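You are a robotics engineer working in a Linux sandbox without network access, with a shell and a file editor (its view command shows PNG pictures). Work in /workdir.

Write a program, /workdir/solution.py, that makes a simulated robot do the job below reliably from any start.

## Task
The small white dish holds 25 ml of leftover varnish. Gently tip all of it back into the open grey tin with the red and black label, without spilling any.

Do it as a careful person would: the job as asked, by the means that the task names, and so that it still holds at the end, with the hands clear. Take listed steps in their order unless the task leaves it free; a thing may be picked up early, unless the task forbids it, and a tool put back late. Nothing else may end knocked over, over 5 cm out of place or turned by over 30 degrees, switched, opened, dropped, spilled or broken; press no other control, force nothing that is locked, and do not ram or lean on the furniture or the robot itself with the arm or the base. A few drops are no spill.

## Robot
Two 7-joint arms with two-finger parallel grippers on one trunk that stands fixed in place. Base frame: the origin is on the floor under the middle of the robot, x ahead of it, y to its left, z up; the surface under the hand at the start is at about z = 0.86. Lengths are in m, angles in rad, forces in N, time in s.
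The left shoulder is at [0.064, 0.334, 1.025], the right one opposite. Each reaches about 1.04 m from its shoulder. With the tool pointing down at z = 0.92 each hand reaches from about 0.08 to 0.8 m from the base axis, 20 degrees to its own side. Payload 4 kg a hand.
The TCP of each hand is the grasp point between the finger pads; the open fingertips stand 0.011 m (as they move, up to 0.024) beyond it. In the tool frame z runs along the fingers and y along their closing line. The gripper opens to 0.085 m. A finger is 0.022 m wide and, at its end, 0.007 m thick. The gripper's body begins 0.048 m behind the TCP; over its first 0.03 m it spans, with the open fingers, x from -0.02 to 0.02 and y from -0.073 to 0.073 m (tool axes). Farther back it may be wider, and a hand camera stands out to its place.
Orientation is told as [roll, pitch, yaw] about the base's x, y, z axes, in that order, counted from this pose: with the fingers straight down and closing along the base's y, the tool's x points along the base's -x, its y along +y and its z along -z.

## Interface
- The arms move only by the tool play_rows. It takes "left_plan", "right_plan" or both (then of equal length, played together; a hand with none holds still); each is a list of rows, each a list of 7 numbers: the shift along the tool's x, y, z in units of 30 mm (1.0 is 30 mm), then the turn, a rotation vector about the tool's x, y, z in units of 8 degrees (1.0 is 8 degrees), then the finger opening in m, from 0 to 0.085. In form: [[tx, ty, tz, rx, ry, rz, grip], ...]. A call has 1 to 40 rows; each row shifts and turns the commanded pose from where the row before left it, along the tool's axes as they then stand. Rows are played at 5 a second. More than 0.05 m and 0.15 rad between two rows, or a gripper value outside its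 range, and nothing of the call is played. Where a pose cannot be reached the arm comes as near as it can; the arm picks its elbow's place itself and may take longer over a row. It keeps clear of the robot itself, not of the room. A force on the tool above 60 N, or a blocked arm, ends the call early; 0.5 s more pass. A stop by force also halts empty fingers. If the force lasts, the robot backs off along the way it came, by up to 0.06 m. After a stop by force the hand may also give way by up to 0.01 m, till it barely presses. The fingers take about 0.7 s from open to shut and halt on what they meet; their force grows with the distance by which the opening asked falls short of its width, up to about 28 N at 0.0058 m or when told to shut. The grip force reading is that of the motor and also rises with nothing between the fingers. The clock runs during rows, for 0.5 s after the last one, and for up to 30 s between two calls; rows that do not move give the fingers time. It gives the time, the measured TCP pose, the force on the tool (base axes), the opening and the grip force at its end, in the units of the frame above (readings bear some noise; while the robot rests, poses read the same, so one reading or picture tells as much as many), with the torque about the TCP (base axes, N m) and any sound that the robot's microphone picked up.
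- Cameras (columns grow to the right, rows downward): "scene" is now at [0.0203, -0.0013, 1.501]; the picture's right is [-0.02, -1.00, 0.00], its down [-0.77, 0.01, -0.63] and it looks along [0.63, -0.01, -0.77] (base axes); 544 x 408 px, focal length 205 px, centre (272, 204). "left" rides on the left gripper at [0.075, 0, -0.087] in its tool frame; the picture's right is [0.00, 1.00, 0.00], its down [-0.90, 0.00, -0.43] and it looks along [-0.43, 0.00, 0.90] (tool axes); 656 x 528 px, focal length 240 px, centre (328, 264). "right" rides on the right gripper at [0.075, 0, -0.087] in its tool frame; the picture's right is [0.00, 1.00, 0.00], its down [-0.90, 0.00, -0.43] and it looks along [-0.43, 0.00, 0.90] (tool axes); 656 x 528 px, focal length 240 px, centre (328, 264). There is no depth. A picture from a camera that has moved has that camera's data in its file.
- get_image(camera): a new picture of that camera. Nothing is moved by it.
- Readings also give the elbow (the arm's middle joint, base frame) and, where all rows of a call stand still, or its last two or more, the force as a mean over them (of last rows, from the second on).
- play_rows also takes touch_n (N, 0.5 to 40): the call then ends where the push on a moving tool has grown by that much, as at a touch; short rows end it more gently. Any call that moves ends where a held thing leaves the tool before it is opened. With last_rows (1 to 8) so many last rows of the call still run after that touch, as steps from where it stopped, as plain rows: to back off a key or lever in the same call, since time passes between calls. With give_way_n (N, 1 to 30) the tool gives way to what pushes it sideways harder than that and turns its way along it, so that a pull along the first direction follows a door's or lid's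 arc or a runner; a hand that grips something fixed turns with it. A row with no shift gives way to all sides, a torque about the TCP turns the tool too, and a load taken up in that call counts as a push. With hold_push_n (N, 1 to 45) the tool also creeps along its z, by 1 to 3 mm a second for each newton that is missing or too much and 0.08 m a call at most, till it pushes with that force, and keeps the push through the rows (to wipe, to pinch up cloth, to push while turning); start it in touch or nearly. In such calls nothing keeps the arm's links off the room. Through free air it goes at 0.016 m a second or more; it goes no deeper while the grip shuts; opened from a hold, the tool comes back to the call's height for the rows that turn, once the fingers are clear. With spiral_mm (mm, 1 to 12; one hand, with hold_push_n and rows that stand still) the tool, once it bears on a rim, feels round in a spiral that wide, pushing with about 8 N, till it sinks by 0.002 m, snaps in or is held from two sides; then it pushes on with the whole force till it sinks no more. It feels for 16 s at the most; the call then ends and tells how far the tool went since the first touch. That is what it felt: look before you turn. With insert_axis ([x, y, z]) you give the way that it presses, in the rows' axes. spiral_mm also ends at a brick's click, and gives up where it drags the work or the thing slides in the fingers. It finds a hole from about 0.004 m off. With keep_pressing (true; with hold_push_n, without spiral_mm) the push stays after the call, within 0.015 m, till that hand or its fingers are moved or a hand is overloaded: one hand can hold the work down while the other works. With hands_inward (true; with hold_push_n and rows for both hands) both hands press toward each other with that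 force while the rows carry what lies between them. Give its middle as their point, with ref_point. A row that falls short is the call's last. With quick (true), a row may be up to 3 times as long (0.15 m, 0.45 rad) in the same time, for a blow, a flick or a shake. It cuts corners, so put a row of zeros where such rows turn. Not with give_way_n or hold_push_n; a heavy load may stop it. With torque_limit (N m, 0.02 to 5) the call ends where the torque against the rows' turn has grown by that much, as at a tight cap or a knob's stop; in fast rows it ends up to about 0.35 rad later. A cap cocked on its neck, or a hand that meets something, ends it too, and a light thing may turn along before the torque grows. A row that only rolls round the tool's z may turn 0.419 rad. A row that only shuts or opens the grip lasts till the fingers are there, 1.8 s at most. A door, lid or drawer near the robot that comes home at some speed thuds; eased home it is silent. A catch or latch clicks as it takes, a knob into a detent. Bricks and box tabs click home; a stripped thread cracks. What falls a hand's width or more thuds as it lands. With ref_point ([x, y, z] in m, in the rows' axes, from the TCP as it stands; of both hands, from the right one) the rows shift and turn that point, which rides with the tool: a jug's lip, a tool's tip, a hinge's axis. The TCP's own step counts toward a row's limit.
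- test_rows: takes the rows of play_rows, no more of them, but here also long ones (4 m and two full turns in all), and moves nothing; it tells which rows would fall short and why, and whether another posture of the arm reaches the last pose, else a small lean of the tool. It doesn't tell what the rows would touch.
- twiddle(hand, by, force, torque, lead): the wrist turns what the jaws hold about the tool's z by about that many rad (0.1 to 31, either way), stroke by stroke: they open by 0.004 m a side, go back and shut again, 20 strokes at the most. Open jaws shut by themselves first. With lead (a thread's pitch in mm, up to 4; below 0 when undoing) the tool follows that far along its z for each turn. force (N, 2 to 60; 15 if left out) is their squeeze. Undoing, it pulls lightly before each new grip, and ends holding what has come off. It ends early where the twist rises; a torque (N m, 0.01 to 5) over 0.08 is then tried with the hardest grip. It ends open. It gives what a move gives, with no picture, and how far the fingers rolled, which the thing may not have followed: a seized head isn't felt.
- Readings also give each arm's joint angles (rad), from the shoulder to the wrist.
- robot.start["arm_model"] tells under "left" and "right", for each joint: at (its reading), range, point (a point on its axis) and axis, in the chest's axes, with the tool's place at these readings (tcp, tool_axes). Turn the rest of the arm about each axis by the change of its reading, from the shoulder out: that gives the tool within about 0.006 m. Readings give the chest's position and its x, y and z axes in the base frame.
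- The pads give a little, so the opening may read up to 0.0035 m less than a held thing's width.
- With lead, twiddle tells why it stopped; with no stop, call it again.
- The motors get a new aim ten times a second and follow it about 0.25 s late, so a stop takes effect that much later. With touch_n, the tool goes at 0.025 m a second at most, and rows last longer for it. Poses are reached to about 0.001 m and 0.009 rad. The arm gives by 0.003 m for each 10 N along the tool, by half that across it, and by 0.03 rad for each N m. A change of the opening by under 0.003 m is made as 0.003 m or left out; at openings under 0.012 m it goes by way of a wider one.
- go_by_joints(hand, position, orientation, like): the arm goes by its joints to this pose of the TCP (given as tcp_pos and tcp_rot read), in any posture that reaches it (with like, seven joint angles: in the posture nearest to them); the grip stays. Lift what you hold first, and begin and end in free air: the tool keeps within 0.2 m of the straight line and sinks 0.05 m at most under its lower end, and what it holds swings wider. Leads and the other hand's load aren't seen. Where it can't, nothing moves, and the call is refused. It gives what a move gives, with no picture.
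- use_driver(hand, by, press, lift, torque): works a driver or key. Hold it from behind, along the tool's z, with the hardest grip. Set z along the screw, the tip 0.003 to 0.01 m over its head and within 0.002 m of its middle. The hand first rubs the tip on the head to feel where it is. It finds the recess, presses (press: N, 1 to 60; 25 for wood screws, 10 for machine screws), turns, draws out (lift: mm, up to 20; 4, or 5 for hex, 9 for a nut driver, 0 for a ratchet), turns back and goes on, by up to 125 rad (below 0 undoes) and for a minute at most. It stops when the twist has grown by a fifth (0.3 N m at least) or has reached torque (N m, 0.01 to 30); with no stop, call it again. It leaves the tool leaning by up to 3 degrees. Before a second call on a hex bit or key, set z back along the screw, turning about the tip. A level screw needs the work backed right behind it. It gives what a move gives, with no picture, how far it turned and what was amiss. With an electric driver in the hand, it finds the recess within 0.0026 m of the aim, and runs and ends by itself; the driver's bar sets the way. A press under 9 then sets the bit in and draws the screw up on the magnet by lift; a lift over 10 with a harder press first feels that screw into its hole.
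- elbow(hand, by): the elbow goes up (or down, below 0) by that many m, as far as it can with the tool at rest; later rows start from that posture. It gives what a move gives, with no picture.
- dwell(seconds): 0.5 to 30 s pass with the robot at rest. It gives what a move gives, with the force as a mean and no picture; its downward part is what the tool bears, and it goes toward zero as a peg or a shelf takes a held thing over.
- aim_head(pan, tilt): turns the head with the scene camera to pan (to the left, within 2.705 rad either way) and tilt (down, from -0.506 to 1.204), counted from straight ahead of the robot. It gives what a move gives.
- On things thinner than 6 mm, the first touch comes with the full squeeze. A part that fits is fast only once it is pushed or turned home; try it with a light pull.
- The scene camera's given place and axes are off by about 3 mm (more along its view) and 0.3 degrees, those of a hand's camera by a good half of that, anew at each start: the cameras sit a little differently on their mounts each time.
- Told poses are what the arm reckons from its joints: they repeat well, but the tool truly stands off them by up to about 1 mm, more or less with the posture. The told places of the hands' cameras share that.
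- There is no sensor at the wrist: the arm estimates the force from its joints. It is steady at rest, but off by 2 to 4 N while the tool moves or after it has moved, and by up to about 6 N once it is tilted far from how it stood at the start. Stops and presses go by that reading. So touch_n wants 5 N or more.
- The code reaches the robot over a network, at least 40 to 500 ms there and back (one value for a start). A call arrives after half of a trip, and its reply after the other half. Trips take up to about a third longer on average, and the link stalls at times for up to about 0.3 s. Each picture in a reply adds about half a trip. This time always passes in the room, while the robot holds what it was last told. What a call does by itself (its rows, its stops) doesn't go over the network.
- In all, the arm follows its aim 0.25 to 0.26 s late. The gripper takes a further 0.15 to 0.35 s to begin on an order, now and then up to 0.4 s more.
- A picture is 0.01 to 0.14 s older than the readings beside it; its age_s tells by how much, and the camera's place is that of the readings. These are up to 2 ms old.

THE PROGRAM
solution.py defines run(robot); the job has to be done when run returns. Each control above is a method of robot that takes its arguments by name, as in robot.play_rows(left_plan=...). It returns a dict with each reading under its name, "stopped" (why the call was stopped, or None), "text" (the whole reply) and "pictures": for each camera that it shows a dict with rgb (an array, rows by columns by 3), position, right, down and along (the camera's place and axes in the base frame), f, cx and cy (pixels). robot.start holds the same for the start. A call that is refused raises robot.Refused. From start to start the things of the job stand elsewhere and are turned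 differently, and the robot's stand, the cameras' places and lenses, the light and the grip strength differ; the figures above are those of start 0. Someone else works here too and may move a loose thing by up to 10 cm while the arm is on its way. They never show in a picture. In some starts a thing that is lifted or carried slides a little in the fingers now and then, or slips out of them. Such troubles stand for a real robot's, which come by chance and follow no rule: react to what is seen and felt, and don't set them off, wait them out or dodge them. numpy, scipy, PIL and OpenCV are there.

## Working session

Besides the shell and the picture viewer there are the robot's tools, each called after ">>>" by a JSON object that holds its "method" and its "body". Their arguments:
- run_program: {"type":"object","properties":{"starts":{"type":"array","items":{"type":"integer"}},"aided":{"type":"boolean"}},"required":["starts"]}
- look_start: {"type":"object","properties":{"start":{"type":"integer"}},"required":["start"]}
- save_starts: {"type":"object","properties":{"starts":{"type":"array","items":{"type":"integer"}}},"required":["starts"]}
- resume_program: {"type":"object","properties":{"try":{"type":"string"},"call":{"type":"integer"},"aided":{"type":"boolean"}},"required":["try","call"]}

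Start 0 reads:
t: 0.0
left_tcp_pos: [0.4601, 0.0058, 1.1963]
left_tcp_rot: [0.0, -0.001, 0.002]
left_contact_force: [0.0, 0.0, 0.0]
left_torque: [0.0, 0.0, 0.0]
left_finger_gap: 0.0852
left_gripper_force: 0.1
left_joint angles: [0.721, 0.567, 0.126, 0.59, -0.073, 1.986, 2.496]
left_elbow: [0.2339, 0.184, 1.379]
right_tcp_pos: [0.3521, -0.2963, 1.1959]
right_tcp_rot: [0.0, 0.0, 0.0]
right_contact_force: [0.0, 0.0, 0.0]
right_torque: [0.0, 0.0, 0.0]
right_finger_gap: 0.0852
right_gripper_force: 0.1
right_joint angles: [1.826, -0.379, 1.15, 1.44, 0.358, 1.845, 2.538]
right_elbow: [0.1069, -0.4732, 1.418]
chest position: [-0.0001, -0.0001, 1.0248]
chest axes: [[1.0, 0.0004, 0.0], [-0.0004, 1.0, 0.0], [0.0, 0.0, 1.0]]
head pan, tilt: [-0.016, 0.885]
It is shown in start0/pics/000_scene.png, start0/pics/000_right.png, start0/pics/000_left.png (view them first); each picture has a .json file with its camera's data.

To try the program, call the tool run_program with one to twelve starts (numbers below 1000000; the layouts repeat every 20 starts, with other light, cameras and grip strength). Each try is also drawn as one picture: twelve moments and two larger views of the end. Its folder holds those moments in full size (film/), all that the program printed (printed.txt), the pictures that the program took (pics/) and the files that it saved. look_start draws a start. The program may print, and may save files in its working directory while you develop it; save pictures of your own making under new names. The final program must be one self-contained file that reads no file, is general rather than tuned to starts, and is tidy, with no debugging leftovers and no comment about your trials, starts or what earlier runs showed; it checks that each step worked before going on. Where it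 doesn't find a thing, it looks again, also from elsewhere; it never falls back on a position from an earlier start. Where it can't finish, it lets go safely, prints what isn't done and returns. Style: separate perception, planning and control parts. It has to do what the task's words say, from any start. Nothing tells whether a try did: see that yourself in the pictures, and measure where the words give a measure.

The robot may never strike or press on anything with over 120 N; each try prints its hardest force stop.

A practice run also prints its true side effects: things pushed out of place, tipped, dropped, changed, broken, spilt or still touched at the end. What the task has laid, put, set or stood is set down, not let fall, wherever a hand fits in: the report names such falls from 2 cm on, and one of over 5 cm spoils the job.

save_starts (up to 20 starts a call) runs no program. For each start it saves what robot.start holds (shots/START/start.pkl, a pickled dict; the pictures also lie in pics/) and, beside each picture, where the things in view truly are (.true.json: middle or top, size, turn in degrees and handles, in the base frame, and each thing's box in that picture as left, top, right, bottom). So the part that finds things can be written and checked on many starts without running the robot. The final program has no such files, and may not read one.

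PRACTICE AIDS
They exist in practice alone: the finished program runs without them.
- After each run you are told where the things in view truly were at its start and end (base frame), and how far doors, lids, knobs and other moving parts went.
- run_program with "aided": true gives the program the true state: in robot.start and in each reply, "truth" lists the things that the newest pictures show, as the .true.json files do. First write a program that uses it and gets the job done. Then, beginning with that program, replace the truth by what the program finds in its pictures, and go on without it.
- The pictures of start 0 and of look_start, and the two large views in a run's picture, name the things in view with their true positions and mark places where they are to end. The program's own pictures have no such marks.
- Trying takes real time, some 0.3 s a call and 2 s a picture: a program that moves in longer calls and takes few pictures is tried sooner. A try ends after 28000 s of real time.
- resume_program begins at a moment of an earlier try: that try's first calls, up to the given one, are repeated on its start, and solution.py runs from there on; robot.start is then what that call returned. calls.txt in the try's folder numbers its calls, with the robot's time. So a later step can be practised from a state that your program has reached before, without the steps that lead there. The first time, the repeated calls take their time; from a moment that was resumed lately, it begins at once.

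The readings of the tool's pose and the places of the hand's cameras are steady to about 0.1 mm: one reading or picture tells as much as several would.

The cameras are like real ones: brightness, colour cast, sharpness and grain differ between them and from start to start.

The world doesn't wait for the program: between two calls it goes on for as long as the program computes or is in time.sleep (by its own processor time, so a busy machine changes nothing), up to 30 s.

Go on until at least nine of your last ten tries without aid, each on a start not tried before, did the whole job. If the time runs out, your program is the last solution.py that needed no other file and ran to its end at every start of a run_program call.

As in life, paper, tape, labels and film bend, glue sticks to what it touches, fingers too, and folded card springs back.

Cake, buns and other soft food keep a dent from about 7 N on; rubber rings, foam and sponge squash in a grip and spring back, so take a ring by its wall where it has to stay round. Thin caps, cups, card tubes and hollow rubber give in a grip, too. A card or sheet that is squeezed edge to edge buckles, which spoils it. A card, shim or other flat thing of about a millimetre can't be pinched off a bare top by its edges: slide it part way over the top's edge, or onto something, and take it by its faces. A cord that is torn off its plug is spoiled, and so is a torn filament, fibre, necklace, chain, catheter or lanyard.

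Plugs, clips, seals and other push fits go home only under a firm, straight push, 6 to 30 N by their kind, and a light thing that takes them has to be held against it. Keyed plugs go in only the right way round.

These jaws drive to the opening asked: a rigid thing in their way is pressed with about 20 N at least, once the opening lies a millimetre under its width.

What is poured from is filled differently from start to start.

```bash
cd /workdir; ls -laR . | head -50; cat start0/pics/*.json; nproc; python3 -V
```

```text
.:
total 16
drwxr-xr-x  4 agent agent 4096 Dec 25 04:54 .
drwxr-xr-x 22 root  root  4096 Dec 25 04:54 ..
drwxr-xr-x  2 agent agent 4096 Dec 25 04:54 pics
drwxr-xr-x  3 agent agent 4096 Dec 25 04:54 start0

./pics:
total 8
drwxr-xr-x 2 agent agent 4096 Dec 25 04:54 .
drwxr-xr-x 4 agent agent 4096 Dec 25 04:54 ..

./start0:
total 12
drwxr-xr-x 3 agent agent 4096 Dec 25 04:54 .
drwxr-xr-x 4 agent agent 4096 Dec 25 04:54 ..
drwxr-xr-x 2 agent agent 4096 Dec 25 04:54 pics

./start0/pics:
total 1448
drwxr-xr-x 2 agent agent   4096 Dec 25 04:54 .
drwxr-xr-x 3 agent agent   4096 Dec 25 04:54 ..
-rw-r--r-- 1 agent agent    193 Jan  1  1970 000_left.json
-rw-r--r-- 1 agent agent 617102 Jan  1  1970 000_left.png
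-rw-r--r-- 1 agent agent    197 Jan  1  1970 000_right.json
-rw-r--r-- 1 agent agent 467544 Jan  1  1970 000_right.png
-rw-r--r-- 1 agent agent    197 Jan  1  1970 000_scene.json
-rw-r--r-- 1 agent agent 370885 Jan  1  1970 000_scene.png
{"position": [0.3846, 0.006, 1.2831], "right": [-0.0025, 1.0, 0.0005], "down": [0.9021, 0.002, 0.4315], "along": [0.4315, 0.0015, -0.9021], "f": 239.7, "cx": 328.0, "cy": 264.0, "age_s": 0.031}{"position": [0.2762, -0.2959, 1.2834], "right": [-0.0005, 1.0, 0.0015], "down": [0.9027, -0.0002, 0.4304], "along": [0.4304, 0.0015, -0.9027], "f": 239.7, "cx": 328.0, "cy": 264.0, "age_s": 0.029}{"position": [0.0203, -0.0013, 1.501], "right": [-0.0161, -0.9999, 0.0], "down": [-0.774, 0.0125, -0.6331], "along": [0.633, -0.0102, -0.7741], "f": 204.9, "cx": 272.0, "cy": 204.0, "age_s": 0.042}2
Python 3.13.15
```

View /workdir/start0/pics/000_scene.png

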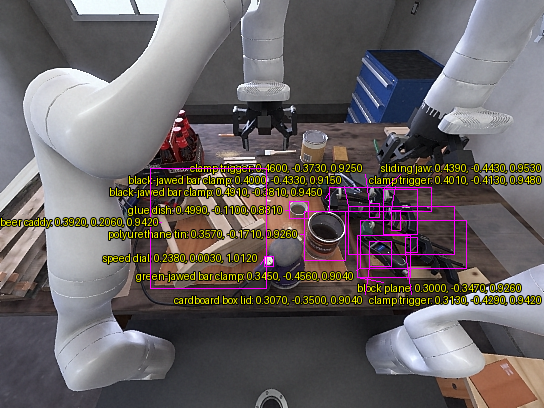

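View /workdir/start0/pics/000_right.png

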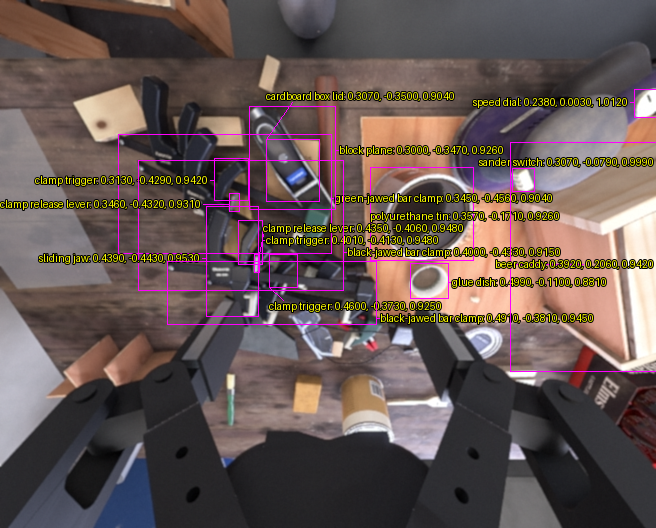

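View /workdir/start0/pics/000_left.png

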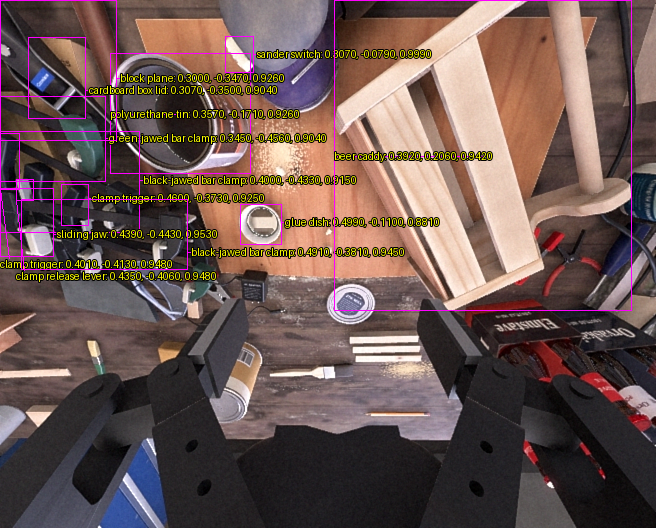

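>>> {"method": "save_starts", "body": {"starts": [0,1,2,3,4,5,6,7,8,9,10,11,12,13,14,15,16,17,18,19]}}

```text
shots/0: start.pkl, pics/000_scene.true.json, pics/000_right.true.json, pics/000_left.true.json
shots/1: start.pkl, pics/000_scene.true.json, pics/000_right.true.json, pics/000_left.true.json
shots/2: start.pkl, pics/000_scene.true.json, pics/000_right.true.json, pics/000_left.true.json
shots/3: start.pkl, pics/000_scene.true.json, pics/000_right.true.json, pics/000_left.true.json
shots/4: start.pkl, pics/000_scene.true.json, pics/000_right.true.json, pics/000_left.true.json
shots/5: start.pkl, pics/000_scene.true.json, pics/000_right.true.json, pics/000_left.true.json
shots/6: start.pkl, pics/000_scene.true.json, pics/000_right.true.json, pics/000_left.true.json
shots/7: start.pkl, pics/000_scene.true.json, pics/000_right.true.json, pics/000_left.true.json
shots/8: start.pkl, pics/000_scene.true.json, pics/000_right.true.json, pics/000_left.true.json
shots/9: start.pkl, pics/000_scene.true.json, pics/000_right.true.json, pics/000_left.true.json
shots/10: start.pkl, pics/000_scene.true.json, pics/000_right.true.json, pics/000_left.true.json
shots/11: start.pkl, pics/000_scene.true.json, pics/000_right.true.json, pics/000_left.true.json
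shots/12: start.pkl, pics/000_scene.true.json, pics/000_right.true.json, pics/000_left.true.json
shots/13: start.pkl, pics/000_scene.true.json, pics/000_right.true.json, pics/000_left.true.json
shots/14: start.pkl, pics/000_scene.true.json, pics/000_right.true.json, pics/000_left.true.json
shots/15: start.pkl, pics/000_scene.true.json, pics/000_right.true.json, pics/000_left.true.json
shots/16: start.pkl, pics/000_scene.true.json, pics/000_right.true.json, pics/000_left.true.json
shots/17: start.pkl, pics/000_scene.true.json, pics/000_right.true.json, pics/000_left.true.json
shots/18: start.pkl, pics/000_scene.true.json, pics/000_right.true.json, pics/000_left.true.json
shots/19: start.pkl, pics/000_scene.true.json, pics/000_right.true.json, pics/000_left.true.json
```

```bash
cd /workdir; ls -R shots/0; python3 -c "
import pickle,json
s=pickle.load(open('shots/0/start.pkl','rb'))
for k,v in s.items():
    if k=='pictures':
        for c,p in v.items(): print(c,{a:(b.shape if a=='rgb' else b) for a,b in p.items()})
    else: print(k,repr(v))
"; cat shots/0/pics/000_scene.true.json
```

```text
shots/0:
pics
start.pkl

shots/0/pics:
000_left.json
000_left.png
000_left.true.json
000_right.json
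000_right.png
000_right.true.json
000_scene.json
000_scene.png
000_scene.true.json
stopped None
text 't: 0.0\nleft_tcp_pos: [0.4601, 0.0058, 1.1963]\nleft_tcp_rot: [0.0, -0.001, 0.002]\nleft_contact_force: [0.0, 0.0, 0.0]\nleft_torque: [0.0, 0.0, 0.0]\nleft_finger_gap: 0.0852\nleft_gripper_force: 0.1\nleft_joint angles: [0.721, 0.567, 0.126, 0.59, -0.073, 1.986, 2.496]\nleft_elbow: [0.2339, 0.184, 1.379]\nright_tcp_pos: [0.3521, -0.2963, 1.1959]\nright_tcp_rot: [0.0, 0.0, 0.0]\nright_contact_force: [0.0, 0.0, 0.0]\nright_torque: [0.0, 0.0, 0.0]\nright_finger_gap: 0.0852\nright_gripper_force: 0.1\nright_joint angles: [1.826, -0.379, 1.15, 1.44, 0.358, 1.845, 2.538]\nright_elbow: [0.1069, -0.4732, 1.418]\nchest position: [-0.0001, -0.0001, 1.0248]\nchest axes: [[1.0, 0.0004, 0.0], [-0.0004, 1.0, 0.0], [0.0, 0.0, 1.0]]\nhead pan, tilt: [-0.016, 0.885]'
t 0.0
left_tcp_pos [0.4601, 0.0058, 1.1963]
left_tcp_rot [0.0, -0.001, 0.002]
left_contact_force [0.0, 0.0, 0.0]
left_torque [0.0, 0.0, 0.0]
left_finger_gap 0.0852
left_gripper_force 0.1
left_joint angles [0.721, 0.567, 0.126, 0.59, -0.073, 1.986, 2.496]
left_elbow [0.2339, 0.184, 1.379]
right_tcp_pos [0.3521, -0.2963, 1.1959]
right_tcp_rot [0.0, 0.0, 0.0]
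right_contact_force [0.0, 0.0, 0.0]
right_torque [0.0, 0.0, 0.0]
right_finger_gap 0.0852
right_gripper_force 0.1
right_joint angles [1.826, -0.379, 1.15, 1.44, 0.358, 1.845, 2.538]
right_elbow [0.1069, -0.4732, 1.418]
chest position [-0.0001, -0.0001, 1.0248]
chest axes [[1.0, 0.0004, 0.0], [-0.0004, 1.0, 0.0], [0.0, 0.0, 1.0]]
head pan, tilt [-0.016, 0.885]
scene {'position': array([ 2.030e-02, -1.300e-03,  1.501e+00]), 'right': array([-0.0161, -0.9999,  0.    ]), 'down': array([-0.774 ,  0.0125, -0.6331]), 'along': array([ 0.633 , -0.0102, -0.7741]), 'f': 204.9, 'cx': 272.0, 'cy': 204.0, 'age_s': 0.042, 'rgb': (408, 544, 3)}
right {'position': array([ 0.2762, -0.2959,  1.2834]), 'right': array([-5.0e-04,  1.0e+00,  1.5e-03]), 'down': array([ 9.027e-01, -2.000e-04,  4.304e-01]), 'along': array([ 0.4304,  0.0015, -0.9027]), 'f': 239.7, 'cx': 328.0, 'cy': 264.0, 'age_s': 0.029, 'rgb': (528, 656, 3)}
left {'position': array([0.3846, 0.006 , 1.2831]), 'right': array([-2.5e-03,  1.0e+00,  5.0e-04]), 'down': array([0.9021, 0.002 , 0.4315]), 'along': array([ 0.4315,  0.0015, -0.9021]), 'f': 239.7, 'cx': 328.0, 'cy': 264.0, 'age_s': 0.031, 'rgb': (528, 656, 3)}
arm_model {'left': {'at': [0.72152, 0.56793, 0.12549, 0.58992, -0.07348, 1.98549, 2.49512], 'range': [[-3.05433, 3.05433], [-2.19911, 2.19911], [-3.05433, 3.05433], [0.03491, 2.53073], [-3.05433, 3.05433], [-2.04204, 2.04204], [-3.05433, 3.05433]], 'point': [[0.06, 0.33, -0.1284], [0.0636, 0.334, 0.0], [0.1527, 0.2641, 0.1774], [0.234, 0.1841, 0.3543], [0.3827, 0.0642, 0.438], [0.46, 0.0058, 0.4808], [0.46, 0.0056, 0.3133]], 'axis': [[0.0, 0.0, -1.0], [0.6606, 0.7508, 0.0], [0.4038, -0.3553, 0.843], [0.5762, 0.8146, 0.0673], [0.7308, -0.5503, 0.4038], [0.6015, 0.7989, 0.0001], [0.0009, -0.0005, -1.0]], 'slides': [False,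 False, False, False, False, False, False], 'tcp': [0.4601, 0.0055, 0.1713], 'tool_axes': [[-1.0, -0.0012, -0.0009], [-0.0012, 1.0, -0.0005], [0.0009, -0.0005, -1.0]]}, 'right': {'at': [1.82561, -0.37874, 1.14965, 1.43955, 0.35779, 1.84551, 2.53788], 'range': [[-3.05433, 3.05433], [-2.19911, 2.19911], [-3.05433, 3.05433], [0.03491, 2.53073], [-3.05433, 3.05433], [-2.04204, 2.04204], [-3.05433, 3.05433]], 'point': [[0.06, -0.33, -0.1284], [0.0652, -0.3286, 0.0], [0.091, -0.4023, 0.1955], [0.1067, -0.473, 0.3931], [0.2681, -0.3547, 0.4518], [0.352, -0.2968, 0.4806], [0.3518, -0.2965, 0.3131]], 'axis': [[0.0, 0.0, 1.0], [-0.9677, -0.2521, 0.0], [-0.0932, 0.3578, -0.9291], [-0.6094, 0.7175, 0.3375], [-0.7928, -0.5457, -0.2714], [-0.5671, 0.8236, 0.0005], [0.0002, -0.0005, 1.0]], 'slides': [False, False, False, False, False, False, False], 'tcp': [0.3518, -0.2965, 0.1711], 'tool_axes': [[-1.0, 0.0007, 0.0002], [0.0007, 1.0, 0.0005], [-0.0002, 0.0005, -1.0]]}}
{"time_s": 0.0, "things": [{"name": "glue dish", "centre": [0.499, -0.11, 0.881], "size": [0.068, 0.066, 0.031], "yaw": 115.0, "tilt": 0, "foot_top_z": [0.866, 0.897], "box": [289, 201, 308, 218]}, {"name": "polyurethane tin", "centre": [0.357, -0.171, 0.926], "size": [0.106, 0.106, 0.12], "yaw": -137.0, "tilt": 0, "foot_top_z": [0.866, 0.986], "box": [304, 211, 345, 260]}, {"name": "sander switch", "centre": [0.307, -0.079, 0.999], "moves": "slides", "axis": [-0.79, -0.62, 0.0], "now": -0.004, "shut_open": [-0.004, 0.004]}, {"name": "clamp trigger", "centre": [0.401, -0.413, 0.948], "moves": "turns", "axis": [-0.01, 0.13, 0.99], "pivot": [0.431, -0.426, 0.95], "now": -0.0, "shut_open": [0.0, 22.0], "box": [391, 210, 400, 230]}, {"name": "green-jawed bar clamp", "centre": [0.345, -0.456, 0.904], "size": [0.323, 0.092, 0.026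], "yaw": 70.0, "tilt": 21, "foot_top_z": [0.854, 0.953], "box": [360, 220, 466, 268]}, {"name": "clamp release lever", "centre": [0.435, -0.406, 0.948], "moves": "turns", "axis": [-0.01, 0.13, 0.99], "pivot": [0.447, -0.409, 0.948], "now": -0.0, "shut_open": [0.0, 14.0]}, {"name": "speed dial", "centre": [0.238, 0.003, 1.012], "moves": "turns", "axis": [0.0, 0.0, 1.0], "pivot": [0.238, 0.003, 1.012], "now": 100.0, "shut_open": [0.0, 200.0], "box": [264, 256, 273, 266]}, {"name": "block plane", "centre": [0.3, -0.347, 0.926], "size": [0.162, 0.044, 0.042], "yaw": 33.0, "tilt": 0, "foot_top_z": [0.904, 0.947], "box": [357, 235, 410, 277]}, {"name": "clamp trigger", "centre": [0.313, -0.429, 0.942], "moves": "turns", "axis": [0.28, -0.18, 0.94], "pivot": [0.336, -0.45, 0.931], "now": -0.0, "shut_open": [0.0, 22.0], "box": [405, 237, 417, 252]}, {"name": "black-jawed bar clamp", "centre": [0.4, -0.433, 0.915], "size": [0.323, 0.092, 0.026], "yaw": 60.0, "tilt": 19, "foot_top_z": [0.885, 0.946], "box": [348, 206, 454, 254]}, {"name": "sliding jaw", "centre": [0.439, -0.443, 0.953], "moves": "slides", "axis": [0.19, 0.97, -0.13], "now": -0.0, "shut_open": [-0.04, 0.15], "box": [383, 189, 417, 234]}, {"name": "clamp release lever", "centre": [0.346, -0.432, 0.931], "moves": "turns", "axis": [0.28, -0.18, 0.94], "pivot": [0.356, -0.438, 0.927], "now": -0.0, "shut_open": [0.0, 14.0]}, {"name": "cardboard box lid", "centre": [0.307, -0.35, 0.904], "moves": "turns", "axis": [-0.07, -1.0, 0.0], "pivot": [0.264, -0.347, 0.903], "now": -0.0, "shut_open": [0.0, 150.0], "box": [369, 241, 391, 266]}, {"name": "clamp trigger", "centre": [0.46, -0.373, 0.925], "moves": "turns", "axis": [0.13, -0.03, 0.99], "pivot": [0.487, -0.392, 0.921], "now": -0.0, "shut_open": [0.0, 22.0], "box": [369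, 203, 379, 217]}, {"name": "black-jawed bar clamp", "centre": [0.491, -0.381, 0.945], "size": [0.323, 0.092, 0.026], "yaw": 79.0, "tilt": 8, "foot_top_z": [0.91, 0.98], "box": [329, 187, 431, 211]}, {"name": "beer caddy", "centre": [0.392, 0.206, 0.942], "size": [0.28, 0.152, 0.287], "yaw": 32.0, "tilt": 90, "foot_top_z": [0.866, 1.018], "box": [150, 168, 266, 288]}]}
```

```bash
cd /workdir; python3 -c "
import pickle,json
for i in range(20):
    s=pickle.load(open(f'shots/{i}/start.pkl','rb'))
    T={}
    for c in ['scene','left','right']:
        for t in json.load(open(f'shots/{i}/pics/000_{c}.true.json'))['things']:
            T.setdefault(t['name'],t)
    print(i, s['left_tcp_pos'], s['right_tcp_pos'], s['left_tcp_rot'],s['right_tcp_rot'], s['head pan, tilt'], [round(p['f']) for p in s['pictures'].values()])
    for n in ['glue dish','polyurethane tin','beer caddy','speed dial','sander switch']:
        t=T.get(n)
        if t: print('    ',n,t['centre'],t.get('size'),t.get('yaw'),t.get('foot_top_z'))
    print('    ',[n for n in T])
"
python3 -c "
from PIL import Image
import pickle
for k in range(0,20,4):
  W=Image.new('RGB',(1856,528*4))
  for j in range(4):
    s=pickle.load(open(f'shots/{k+j}/start.pkl','rb'))
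    x=0
    for c in ['scene','right','left']:
        im=Image.fromarray(s['pictures'][c]['rgb']); W.paste(im,(x,528*j)); x+=im.width
  W.save(f'pics/sheet{k}.png')
"
```

```text
0 [0.4601, 0.0058, 1.1963] [0.3521, -0.2963, 1.1959] [0.0, -0.001, 0.002] [0.0, 0.0, 0.0] [-0.016, 0.885] [205, 240, 240]
     glue dish [0.499, -0.11, 0.881] [0.068, 0.066, 0.031] 115.0 [0.866, 0.897]
     polyurethane tin [0.357, -0.171, 0.926] [0.106, 0.106, 0.12] -137.0 [0.866, 0.986]
     beer caddy [0.392, 0.206, 0.942] [0.28, 0.152, 0.287] 32.0 [0.866, 1.018]
     speed dial [0.238, 0.003, 1.012] None None None
     sander switch [0.307, -0.079, 0.999] None None None
     ['glue dish', 'polyurethane tin', 'sander switch', 'clamp trigger', 'green-jawed bar clamp', 'clamp release lever', 'speed dial', 'block plane', 'black-jawed bar clamp', 'sliding jaw', 'cardboard box lid', 'beer caddy']
1 [0.3604, 0.107, 1.1962] [0.3312, -0.1774, 1.196] [-0.002, 0.0, -0.002] [0.0, 0.0, 0.0] [-0.543, 0.899] [222, 240, 240]
     glue dish [0.543, -0.018, 0.881] [0.068, 0.066, 0.031] 0.0 [0.866, 0.897]
     polyurethane tin [0.357, -0.121, 0.926] [0.106, 0.106, 0.12] -137.0 [0.866, 0.986]
     beer caddy [0.392, 0.256, 0.942] [0.28, 0.152, 0.287] 32.0 [0.866, 1.018]
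     speed dial [0.238, 0.053, 1.012] None None None
     sander switch [0.307, -0.03, 0.999] None None None
     ['glue dish', 'polyurethane tin', 'speed dial', 'sander switch', 'beer caddy', 'orbital sander', 'green-jawed bar clamp', 'block plane', 'black-jawed bar clamp', 'clamp trigger', 'cardboard box lid', 'clamp release lever', 'dust box', 'claw hammer']
2 [0.3696, 0.0712, 1.2247] [0.3219, -0.1947, 1.196] [0.0, 0.0, 0.0] [0.0, 0.0, 0.0] [-0.454, 1.004] [224, 240, 240]
     glue dish [0.505, -0.015, 0.881] [0.068, 0.066, 0.031] -79.0 [0.866, 0.897]
     polyurethane tin [0.357, -0.121, 0.926] [0.106, 0.106, 0.12] -137.0 [0.866, 0.986]
     beer caddy [0.392, 0.256, 0.942] [0.28, 0.152, 0.287] 32.0 [0.866, 1.018]
     speed dial [0.238, 0.053, 1.012] None None None
     sander switch [0.307, -0.03, 0.999] None None None
     ['glue dish', 'polyurethane tin', 'speed dial', 'sander switch', 'green-jawed bar clamp', 'block plane', 'orbital sander', 'clamp trigger', 'cardboard box lid', 'black-jawed bar clamp', 'clamp release lever', 'beer caddy', 'claw hammer']
3 [0.4593, 0.019, 1.1966] [0.3354, -0.3156, 1.226] [-0.002, -0.002, 0.002] [-0.002, 0.0, -0.003] [-0.394, 1.03] [224, 240, 240]
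     glue dish [0.503, -0.131, 0.881] [0.068, 0.066, 0.031] 35.0 [0.866, 0.897]
     polyurethane tin [0.357, -0.171, 0.926] [0.106, 0.106, 0.12] -137.0 [0.866, 0.986]
     beer caddy [0.392, 0.206, 0.942] [0.28, 0.152, 0.287] 32.0 [0.866, 1.018]
     speed dial [0.238, 0.003, 1.012] None None None
     sander switch [0.307, -0.079, 0.999] None None None
     ['glue dish', 'polyurethane tin', 'sander switch', 'speed dial', 'beer caddy', 'clamp trigger', 'green-jawed bar clamp', 'clamp release lever', 'block plane', 'sliding jaw', 'orbital sander', 'black-jawed bar clamp', 'cardboard box lid']
4 [0.3715, 0.0619, 1.1957] [0.3311, -0.1781, 1.1959] [0.0, 0.002, 0.004] [0.0, 0.002, 0.0] [-0.255, 0.949] [258, 240, 240]
     glue dish [0.562, -0.019, 0.881] [0.068, 0.066, 0.031] 113.0 [0.866, 0.897]
     polyurethane tin [0.407, -0.121, 0.926] [0.106, 0.106, 0.12] -137.0 [0.866, 0.986]
     beer caddy [0.442, 0.256, 0.942] [0.28, 0.152, 0.287] 32.0 [0.866, 1.018]
     speed dial [0.288, 0.053, 1.012] None None None
     sander switch [0.357, -0.03, 0.999] None None None
     ['glue dish', 'polyurethane tin', 'speed dial', 'sander switch', 'orbital sander', 'block plane', 'dust box', 'green-jawed bar clamp', 'beer caddy', 'cardboard box lid', 'clamp trigger', 'sanding pad', 'black-jawed bar clamp', 'claw hammer', 'clamp release lever']
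5 [0.3556, 0.1245, 1.1958] [0.373, -0.2691, 1.1962] [0.004, 0.0, 0.0] [0.0, 0.0, 0.0] [-0.288, 0.993] [206, 240, 240]
     glue dish [0.491, -0.013, 0.881] [0.068, 0.066, 0.031] 67.0 [0.866, 0.897]
     polyurethane tin [0.357, -0.121, 0.926] [0.106, 0.106, 0.12] -137.0 [0.866, 0.986]
     beer caddy [0.392, 0.256, 0.942] [0.28, 0.152, 0.287] 32.0 [0.866, 1.018]
     speed dial [0.238, 0.053, 1.012] None None None
     sander switch [0.307, -0.03, 0.999] None None None
     ['glue dish', 'polyurethane tin', 'speed dial', 'sander switch', 'clamp trigger', 'clamp release lever', 'green-jawed bar clamp', 'beer caddy', 'sliding jaw', 'black-jawed bar clamp', 'orbital sander', 'block plane']
6 [0.3605, 0.1064, 1.229] [0.3375, -0.1672, 1.1962] [0.0, 0.0, 0.0] [0.0, -0.002, 0.0] [-0.257, 1.049] [229, 240, 240]
     glue dish [0.483, -0.012, 0.881] [0.068, 0.066, 0.031] 2.0 [0.866, 0.897]
     polyurethane tin [0.357, -0.121, 0.926] [0.106, 0.106, 0.12] -137.0 [0.866, 0.986]
     beer caddy [0.392, 0.256, 0.942] [0.28, 0.152, 0.287] 32.0 [0.866, 1.018]
     speed dial [0.238, 0.053, 1.012] None None None
     sander switch [0.307, -0.03, 0.999] None None None
     ['glue dish', 'polyurethane tin', 'sander switch', 'speed dial', 'green-jawed bar clamp', 'block plane', 'beer caddy', 'black-jawed bar clamp', 'orbital sander', 'cardboard box lid', 'clamp trigger', 'clamp release lever', 'claw hammer']
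7 [0.3657, 0.0875, 1.1962] [0.3674, -0.2763, 1.196] [0.0, 0.0, 0.0] [0.0, 0.0, 0.0] [-0.063, 0.88] [281, 240, 240]
     glue dish [0.515, -0.025, 0.881] [0.068, 0.066, 0.031] -13.0 [0.866, 0.897]
     polyurethane tin [0.357, -0.121, 0.926] [0.106, 0.106, 0.12] -137.0 [0.866, 0.986]
     beer caddy [0.392, 0.256, 0.942] [0.28, 0.152, 0.287] 32.0 [0.866, 1.018]
     speed dial [0.238, 0.053, 1.012] None None None
     sander switch [0.307, -0.029, 0.999] None None None
     ['glue dish', 'polyurethane tin', 'speed dial', 'sander switch', 'clamp trigger', 'clamp release lever', 'green-jawed bar clamp', 'sliding jaw', 'orbital sander', 'black-jawed bar clamp', 'block plane', 'beer caddy', 'cardboard box lid']
8 [0.3701, 0.0657, 1.1959] [0.3778, -0.2623, 1.196] [0.0, 0.0, 0.0] [0.0, 0.0, -0.001] [-0.4, 1.079] [236, 240, 240]
     glue dish [0.551, -0.033, 0.881] [0.068, 0.066, 0.031] 170.0 [0.866, 0.897]
     polyurethane tin [0.407, -0.121, 0.926] [0.106, 0.106, 0.12] -137.0 [0.866, 0.986]
     speed dial [0.288, 0.053, 1.012] None None None
     sander switch [0.357, -0.03, 0.999] None None None
     ['glue dish', 'polyurethane tin', 'speed dial', 'sander switch', 'orbital sander', 'clamp trigger', 'green-jawed bar clamp', 'block plane', 'clamp release lever', 'cardboard box lid', 'black-jawed bar clamp', 'sliding jaw', 'dust box']
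9 [0.4569, 0.0557, 1.1962] [0.3112, -0.2107, 1.2396] [0.0, -0.002, 0.002] [-0.005, 0.004, -0.007] [-0.469, 1.025] [263, 240, 240]
     glue dish [0.53, -0.075, 0.881] [0.068, 0.066, 0.031] 150.0 [0.866, 0.897]
     polyurethane tin [0.357, -0.121, 0.926] [0.106, 0.106, 0.12] -137.0 [0.866, 0.986]
     beer caddy [0.392, 0.256, 0.942] [0.28, 0.152, 0.287] 32.0 [0.866, 1.018]
     speed dial [0.238, 0.053, 1.012] None None None
     sander switch [0.307, -0.029, 0.999] None None None
     ['glue dish', 'polyurethane tin', 'sander switch', 'speed dial', 'beer caddy', 'orbital sander', 'green-jawed bar clamp', 'block plane', 'wood shaving', 'plywood work board', 'clamp trigger', 'cardboard box lid', 'clamp release lever', 'black-jawed bar clamp']
10 [0.3709, 0.0582, 1.196] [0.2964, -0.232, 1.2414] [0.0, 0.0, -0.002] [0.0, 0.0, 0.0] [0.021, 0.815] [267, 240, 240]
     glue dish [0.561, -0.056, 0.881] [0.068, 0.066, 0.031] -142.0 [0.866, 0.897]
     polyurethane tin [0.407, -0.121, 0.926] [0.106, 0.106, 0.12] -137.0 [0.866, 0.986]
     beer caddy [0.442, 0.256, 0.942] [0.28, 0.152, 0.287] 32.0 [0.866, 1.018]
     speed dial [0.288, 0.053, 1.012] None None None
     sander switch [0.357, -0.029, 0.999] None None None
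     ['glue dish', 'polyurethane tin', 'speed dial', 'sander switch', 'orbital sander', 'dust box', 'beer caddy', 'sanding pad', 'block plane', 'clamp trigger', 'green-jawed bar clamp', 'wood shaving', 'cardboard box lid', 'plywood work board', 'clamp release lever']
11 [0.3689, 0.0731, 1.1958] [0.2999, -0.227, 1.2411] [0.0, 0.0, 0.002] [0.0, 0.0, 0.0] [-0.269, 1.145] [232, 240, 240]
     glue dish [0.521, -0.056, 0.881] [0.068, 0.066, 0.031] 140.0 [0.866, 0.897]
     polyurethane tin [0.357, -0.121, 0.926] [0.106, 0.106, 0.12] -137.0 [0.866, 0.986]
     beer caddy [0.392, 0.256, 0.942] [0.28, 0.152, 0.287] 32.0 [0.866, 1.018]
     speed dial [0.238, 0.053, 1.012] None None None
     sander switch [0.307, -0.029, 0.999] None None None
     ['glue dish', 'polyurethane tin', 'speed dial', 'sander switch', 'orbital sander', 'beer caddy', 'dust box', 'block plane', 'green-jawed bar clamp', 'clamp trigger', 'plywood work board', 'wood shaving', 'sanding pad', 'cardboard box lid', 'clamp release lever']
12 [0.3727, 0.0502, 1.2168] [0.3191, -0.1989, 1.2238] [0.002, 0.0, 0.0] [0.0, -0.002, 0.002] [-0.391, 0.808] [250, 240, 240]
     glue dish [0.576, -0.076, 0.881] [0.068, 0.066, 0.031] -76.0 [0.866, 0.897]
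     polyurethane tin [0.407, -0.171, 0.926] [0.106, 0.106, 0.12] -137.0 [0.866, 0.986]
     beer caddy [0.442, 0.206, 0.942] [0.28, 0.152, 0.287] 32.0 [0.866, 1.018]
     speed dial [0.288, 0.003, 1.012] None None None
     sander switch [0.357, -0.08, 0.999] None None None
     ['glue dish', 'polyurethane tin', 'speed dial', 'sander switch', 'orbital sander', 'beer caddy', 'dust box', 'block plane', 'green-jawed bar clamp', 'cardboard box lid', 'sanding pad', 'clamp trigger', 'plywood work board', 'black-jawed bar clamp', 'claw hammer']
13 [0.3704, 0.0652, 1.1958] [0.2881, -0.2416, 1.2582] [0.0, 0.0, 0.001] [0.002, -0.001, 0.002] [0.124, 1.18] [206, 240, 240]
     glue dish [0.491, -0.068, 0.881] [0.068, 0.066, 0.031] 114.0 [0.866, 0.897]
     polyurethane tin [0.357, -0.121, 0.926] [0.106, 0.106, 0.12] -137.0 [0.866, 0.986]
     beer caddy [0.392, 0.256, 0.942] [0.28, 0.152, 0.287] 32.0 [0.866, 1.018]
     speed dial [0.238, 0.053, 1.012] None None None
     sander switch [0.307, -0.029, 0.999] None None None
     ['glue dish', 'polyurethane tin', 'speed dial', 'sander switch', 'orbital sander', 'beer caddy', 'dust box', 'plywood work board', 'wood shaving', 'sanding pad', 'block plane', 'clamp trigger', 'green-jawed bar clamp', 'cardboard box lid', 'clamp release lever']
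14 [0.3722, 0.0556, 1.1962] [0.369, -0.2747, 1.1958] [0.0, 0.0, 0.0] [0.0, 0.0, 0.0] [-0.3, 0.888] [210, 240, 240]
     glue dish [0.533, -0.037, 0.881] [0.068, 0.066, 0.031] -109.0 [0.866, 0.897]
     polyurethane tin [0.357, -0.121, 0.926] [0.106, 0.106, 0.12] -137.0 [0.866, 0.986]
     speed dial [0.238, 0.053, 1.012] None None None
     sander switch [0.307, -0.03, 0.999] None None None
     ['glue dish', 'polyurethane tin', 'sander switch', 'speed dial', 'clamp trigger', 'clamp release lever', 'green-jawed bar clamp', 'orbital sander', 'sliding jaw', 'black-jawed bar clamp', 'block plane', 'cardboard box lid']
15 [0.3674, 0.0806, 1.1959] [0.3188, -0.1993, 1.196] [0.0, 0.0, 0.0] [0.0, 0.0, 0.0] [-0.45, 0.815] [246, 240, 240]
     glue dish [0.545, -0.059, 0.881] [0.068, 0.066, 0.031] 160.0 [0.866, 0.897]
     polyurethane tin [0.407, -0.121, 0.926] [0.106, 0.106, 0.12] -137.0 [0.866, 0.986]
     beer caddy [0.442, 0.256, 0.942] [0.28, 0.152, 0.287] 32.0 [0.866, 1.018]
     speed dial [0.288, 0.053, 1.012] None None None
     sander switch [0.357, -0.029, 0.999] None None None
     ['glue dish', 'polyurethane tin', 'speed dial', 'sander switch', 'orbital sander', 'block plane', 'dust box', 'beer caddy', 'green-jawed bar clamp', 'cardboard box lid', 'clamp trigger', 'clamp release lever', 'black-jawed bar clamp', 'sanding pad']
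16 [0.3667, 0.0852, 1.1963] [0.3821, -0.2561, 1.1954] [-0.002, -0.002, 0.002] [0.002, 0.0, 0.004] [-0.258, 1.087] [212, 240, 240]
     glue dish [0.519, -0.036, 0.881] [0.068, 0.066, 0.031] 63.0 [0.866, 0.897]
     polyurethane tin [0.357, -0.121, 0.926] [0.106, 0.106, 0.12] -137.0 [0.866, 0.986]
     beer caddy [0.392, 0.256, 0.942] [0.28, 0.152, 0.287] 32.0 [0.866, 1.018]
     speed dial [0.238, 0.053, 1.012] None None None
     sander switch [0.307, -0.029, 0.999] None None None
     ['glue dish', 'polyurethane tin', 'speed dial', 'sander switch', 'clamp trigger', 'clamp release lever', 'green-jawed bar clamp', 'orbital sander', 'black-jawed bar clamp', 'sliding jaw', 'beer caddy', 'block plane']
17 [0.3599, 0.1095, 1.1961] [0.3008, -0.2262, 1.2214] [0.0, 0.0, 0.002] [0.002, -0.002, 0.004] [-0.429, 1.089] [217, 240, 240]
     glue dish [0.527, -0.023, 0.881] [0.068, 0.066, 0.031] 45.0 [0.866, 0.897]
     polyurethane tin [0.357, -0.121, 0.926] [0.106, 0.106, 0.12] -137.0 [0.866, 0.986]
     beer caddy [0.392, 0.256, 0.942] [0.28, 0.152, 0.287] 32.0 [0.866, 1.018]
     speed dial [0.238, 0.053, 1.012] None None None
     sander switch [0.307, -0.029, 0.999] None None None
     ['glue dish', 'polyurethane tin', 'speed dial', 'sander switch', 'beer caddy', 'orbital sander', 'block plane', 'green-jawed bar clamp', 'clamp trigger', 'dust box', 'cardboard box lid', 'clamp release lever', 'black-jawed bar clamp', 'plywood work board']
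18 [0.3655, 0.0919, 1.1963] [0.3752, -0.2666, 1.1958] [0.0, -0.004, 0.0] [0.0, 0.0, 0.0] [-0.138, 1.117] [249, 240, 240]
     glue dish [0.495, -0.071, 0.881] [0.068, 0.066, 0.031] -157.0 [0.866, 0.897]
     polyurethane tin [0.357, -0.121, 0.926] [0.106, 0.106, 0.12] -137.0 [0.866, 0.986]
     beer caddy [0.392, 0.256, 0.942] [0.28, 0.152, 0.287] 32.0 [0.866, 1.018]
     speed dial [0.238, 0.053, 1.012] None None None
     sander switch [0.307, -0.029, 0.999] None None None
     ['glue dish', 'polyurethane tin', 'speed dial', 'sander switch', 'clamp trigger', 'clamp release lever', 'green-jawed bar clamp', 'orbital sander', 'sliding jaw', 'black-jawed bar clamp', 'beer caddy', 'block plane']
19 [0.368, 0.0794, 1.1962] [0.3247, -0.1894, 1.1955] [0.0, 0.0, 0.0] [0.0, 0.002, 0.002] [-0.414, 0.974] [258, 240, 240]
     glue dish [0.514, -0.055, 0.881] [0.068, 0.066, 0.031] 101.0 [0.866, 0.897]
     polyurethane tin [0.357, -0.121, 0.926] [0.106, 0.106, 0.12] -137.0 [0.866, 0.986]
     beer caddy [0.392, 0.256, 0.942] [0.28, 0.152, 0.287] 32.0 [0.866, 1.018]
     speed dial [0.238, 0.053, 1.012] None None None
     sander switch [0.307, -0.029, 0.999] None None None
     ['glue dish', 'polyurethane tin', 'speed dial', 'sander switch', 'orbital sander', 'beer caddy', 'green-jawed bar clamp', 'block plane', 'black-jawed bar clamp', 'clamp trigger', 'cardboard box lid', 'clamp release lever', 'dust box']
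```

View /workdir/pics/sheet0.png

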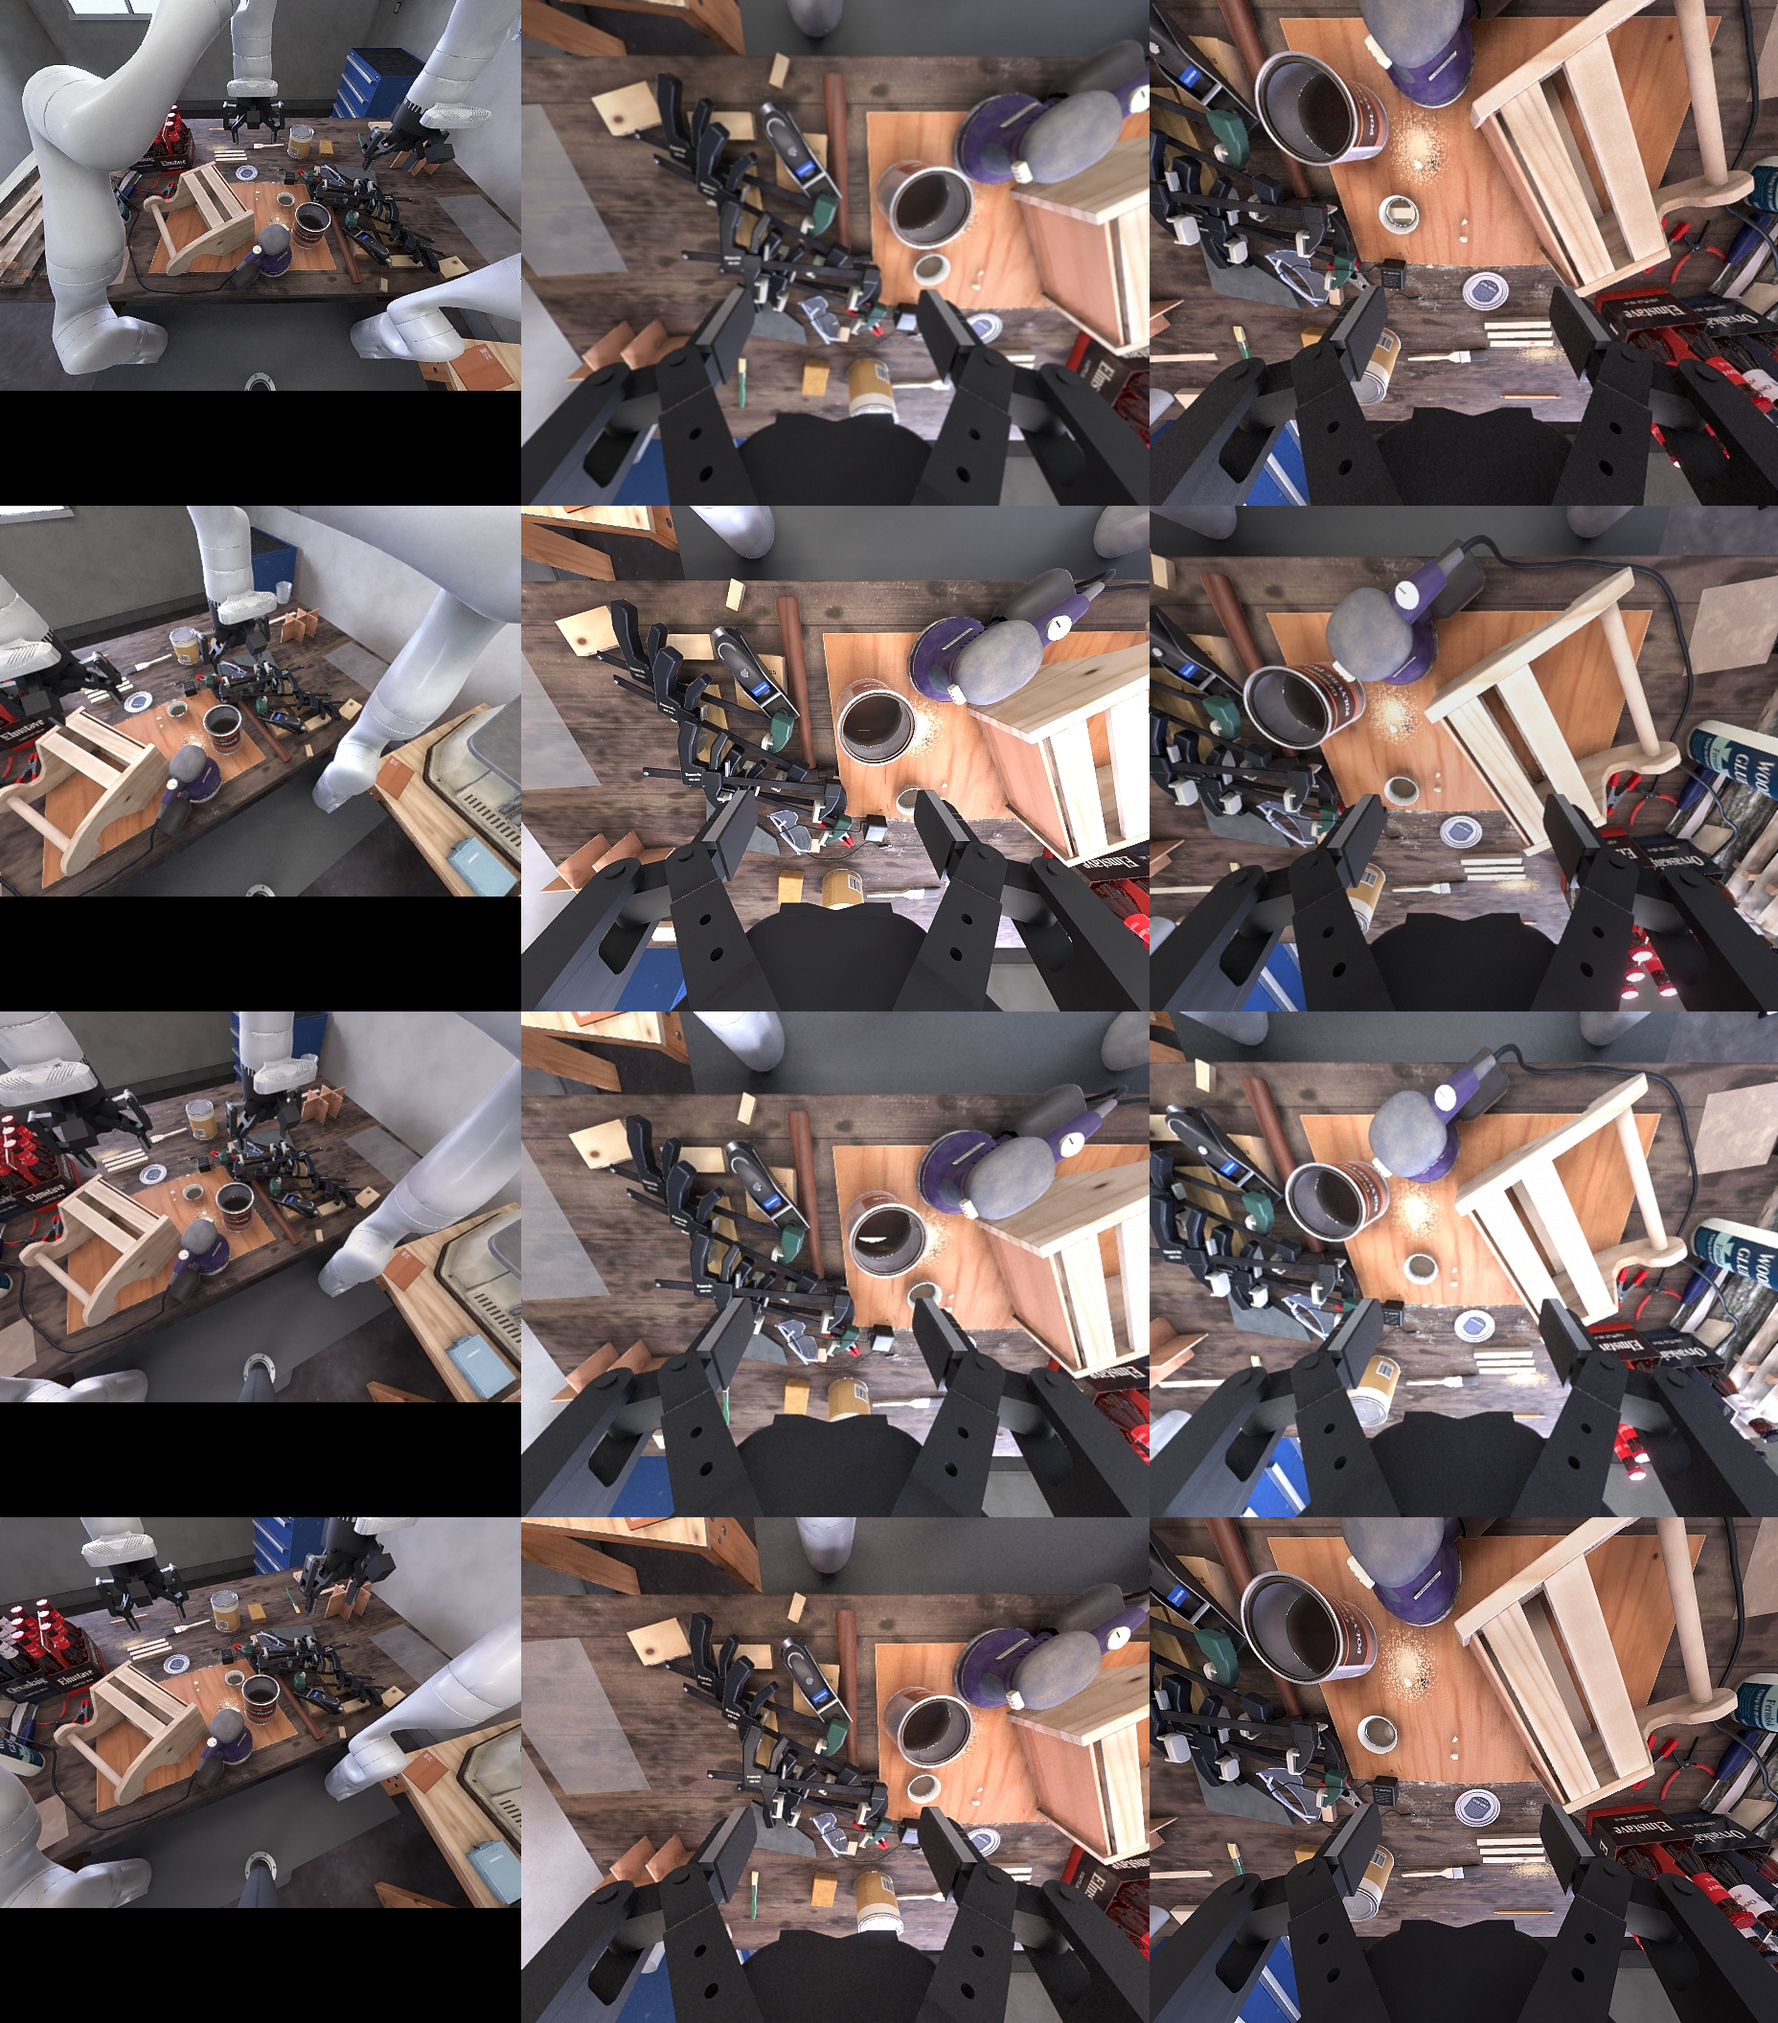

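```bash
mkdir -p /workdir/dev; cd /workdir; cat > dev/base.py <<'EOF'
import numpy as np, pickle, time
from scipy.spatial.transform import Rotation as Rot
R0 = np.diag([-1.0, 1.0, -1.0])
def rot_of(rpy): return Rot.from_euler('xyz', rpy).as_matrix() @ R0
def rpy_of(R): return Rot.from_matrix(R @ R0.T).as_euler('xyz')
def pose(rep, h): return np.array(rep[h+'_tcp_pos']), rot_of(rep[h+'_tcp_rot'])
def rows_through(p, R, poses, grip):
    rows=[]
    for q, Q in poses:
        rows.append([*(R.T@(q-p)/0.03), *(Rot.from_matrix(R.T@Q).as_rotvec()/np.radians(8)), grip])
        p,R=q,Q
    return [[float(v) for v in r] for r in rows]
def line(p,R,q,Q,step=0.03,turn=0.1):
    rv=Rot.from_matrix(R.T@Q).as_rotvec()
    n=max(1,int(np.ceil(max(np.linalg.norm(q-p)/step,np.linalg.norm(rv)/turn))))
    return [(p+(q-p)*s, R@Rot.from_rotvec(rv*s).as_matrix()) for s in np.arange(1,n+1)/n]
def lean_rot(az, lean):
    """tool leaning so that it points along horizontal azimuth az; camera on the upper side"""
    d=np.array([np.cos(az),np.sin(az),0]); up=np.array([0,0,1.])
    z=d*np.sin(lean)-up*np.cos(lean); x=d*np.cos(lean)+up*np.sin(lean)
    return np.c_[x,np.cross(z,x),z]
class A:
    def __init__(s, robot): s.r=robot; s.rep=robot.start; s.n=0
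    def go(s,h,q,Q,grip=0.085,step=0.03,turn=0.1,**kw):
        p,R=pose(s.rep,h)
        rows=rows_through(p,R,line(p,R,np.array(q,float),Q,step,turn),grip)
        return s.play(h,rows,**kw)
    def play(s,h,rows,**kw):
        for i in range(0,len(rows),40):
            s.rep=s.r.play_rows(**{h+'_plan':rows[i:i+40]},**kw)
            if s.rep['stopped']: print('STOP',s.rep['stopped']); break
        r=s.rep
        print('t',r['t'],h,r[h+'_tcp_pos'],r[h+'_tcp_rot'],'F',r[h+'_contact_force'],'gap',r[h+'_finger_gap'],r[h+'_gripper_force'],'q',r[h+'_joint angles'],'el',r[h+'_elbow'],list(r.get('pictures',{})))
        return r
    def snap(s,cam,name):
        r=s.r.get_image(camera=cam)
        pickle.dump(dict(r),open(f'{s.n:02d}_{name}.pkl','wb')); s.n+=1
        return r
def truth(rep,name):
    for t in rep.get('truth',[]):
        if t['name']==name: return t
EOF
cat dev/base.py > solution.py; cat >> solution.py <<'EOF'
def run(robot):
    a=A(robot)
    print(type(robot.start['truth']), str(robot.start['truth'])[:600])
    dish=np.array([0.499,-0.11,0.881]); tin=np.array([0.357,-0.171,0.986])
    a.go('left',[0.35,0.3,1.25],R0)
    print(a.rep['text'])
    a.go('right',[0.45,-0.14,1.15],R0)
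    r=a.snap('right','over'); print(r['text'], r.keys())
    a.go('right',[0.39,-0.171,1.06],R0); a.snap('right','tin')
    a.go('right',[0.52,-0.11,1.06],R0); a.snap('right','mid')
    Q=lean_rot(np.radians(110),np.radians(30))
    a.go('right',dish+[0,0,0.17],Q); a.snap('right','lean30'); a.snap('scene','lean30')
    Q=lean_rot(np.radians(110),np.radians(40))
    a.go('right',dish+[0,0,0.08],Q); a.snap('right','lean40'); a.snap('scene','lean40')
    a.go('right',dish+[0,0,0.2],Q)
    Q=lean_rot(np.radians(180),np.radians(0))
    a.go('right',[0.62,-0.11,1.1],Q)
    a.go('right',[0.62,-0.11,0.93],Q); a.snap('right','far')
    a.go('right',[0.62,-0.11,1.15],Q)
EOF
```

```text
(no output)
```

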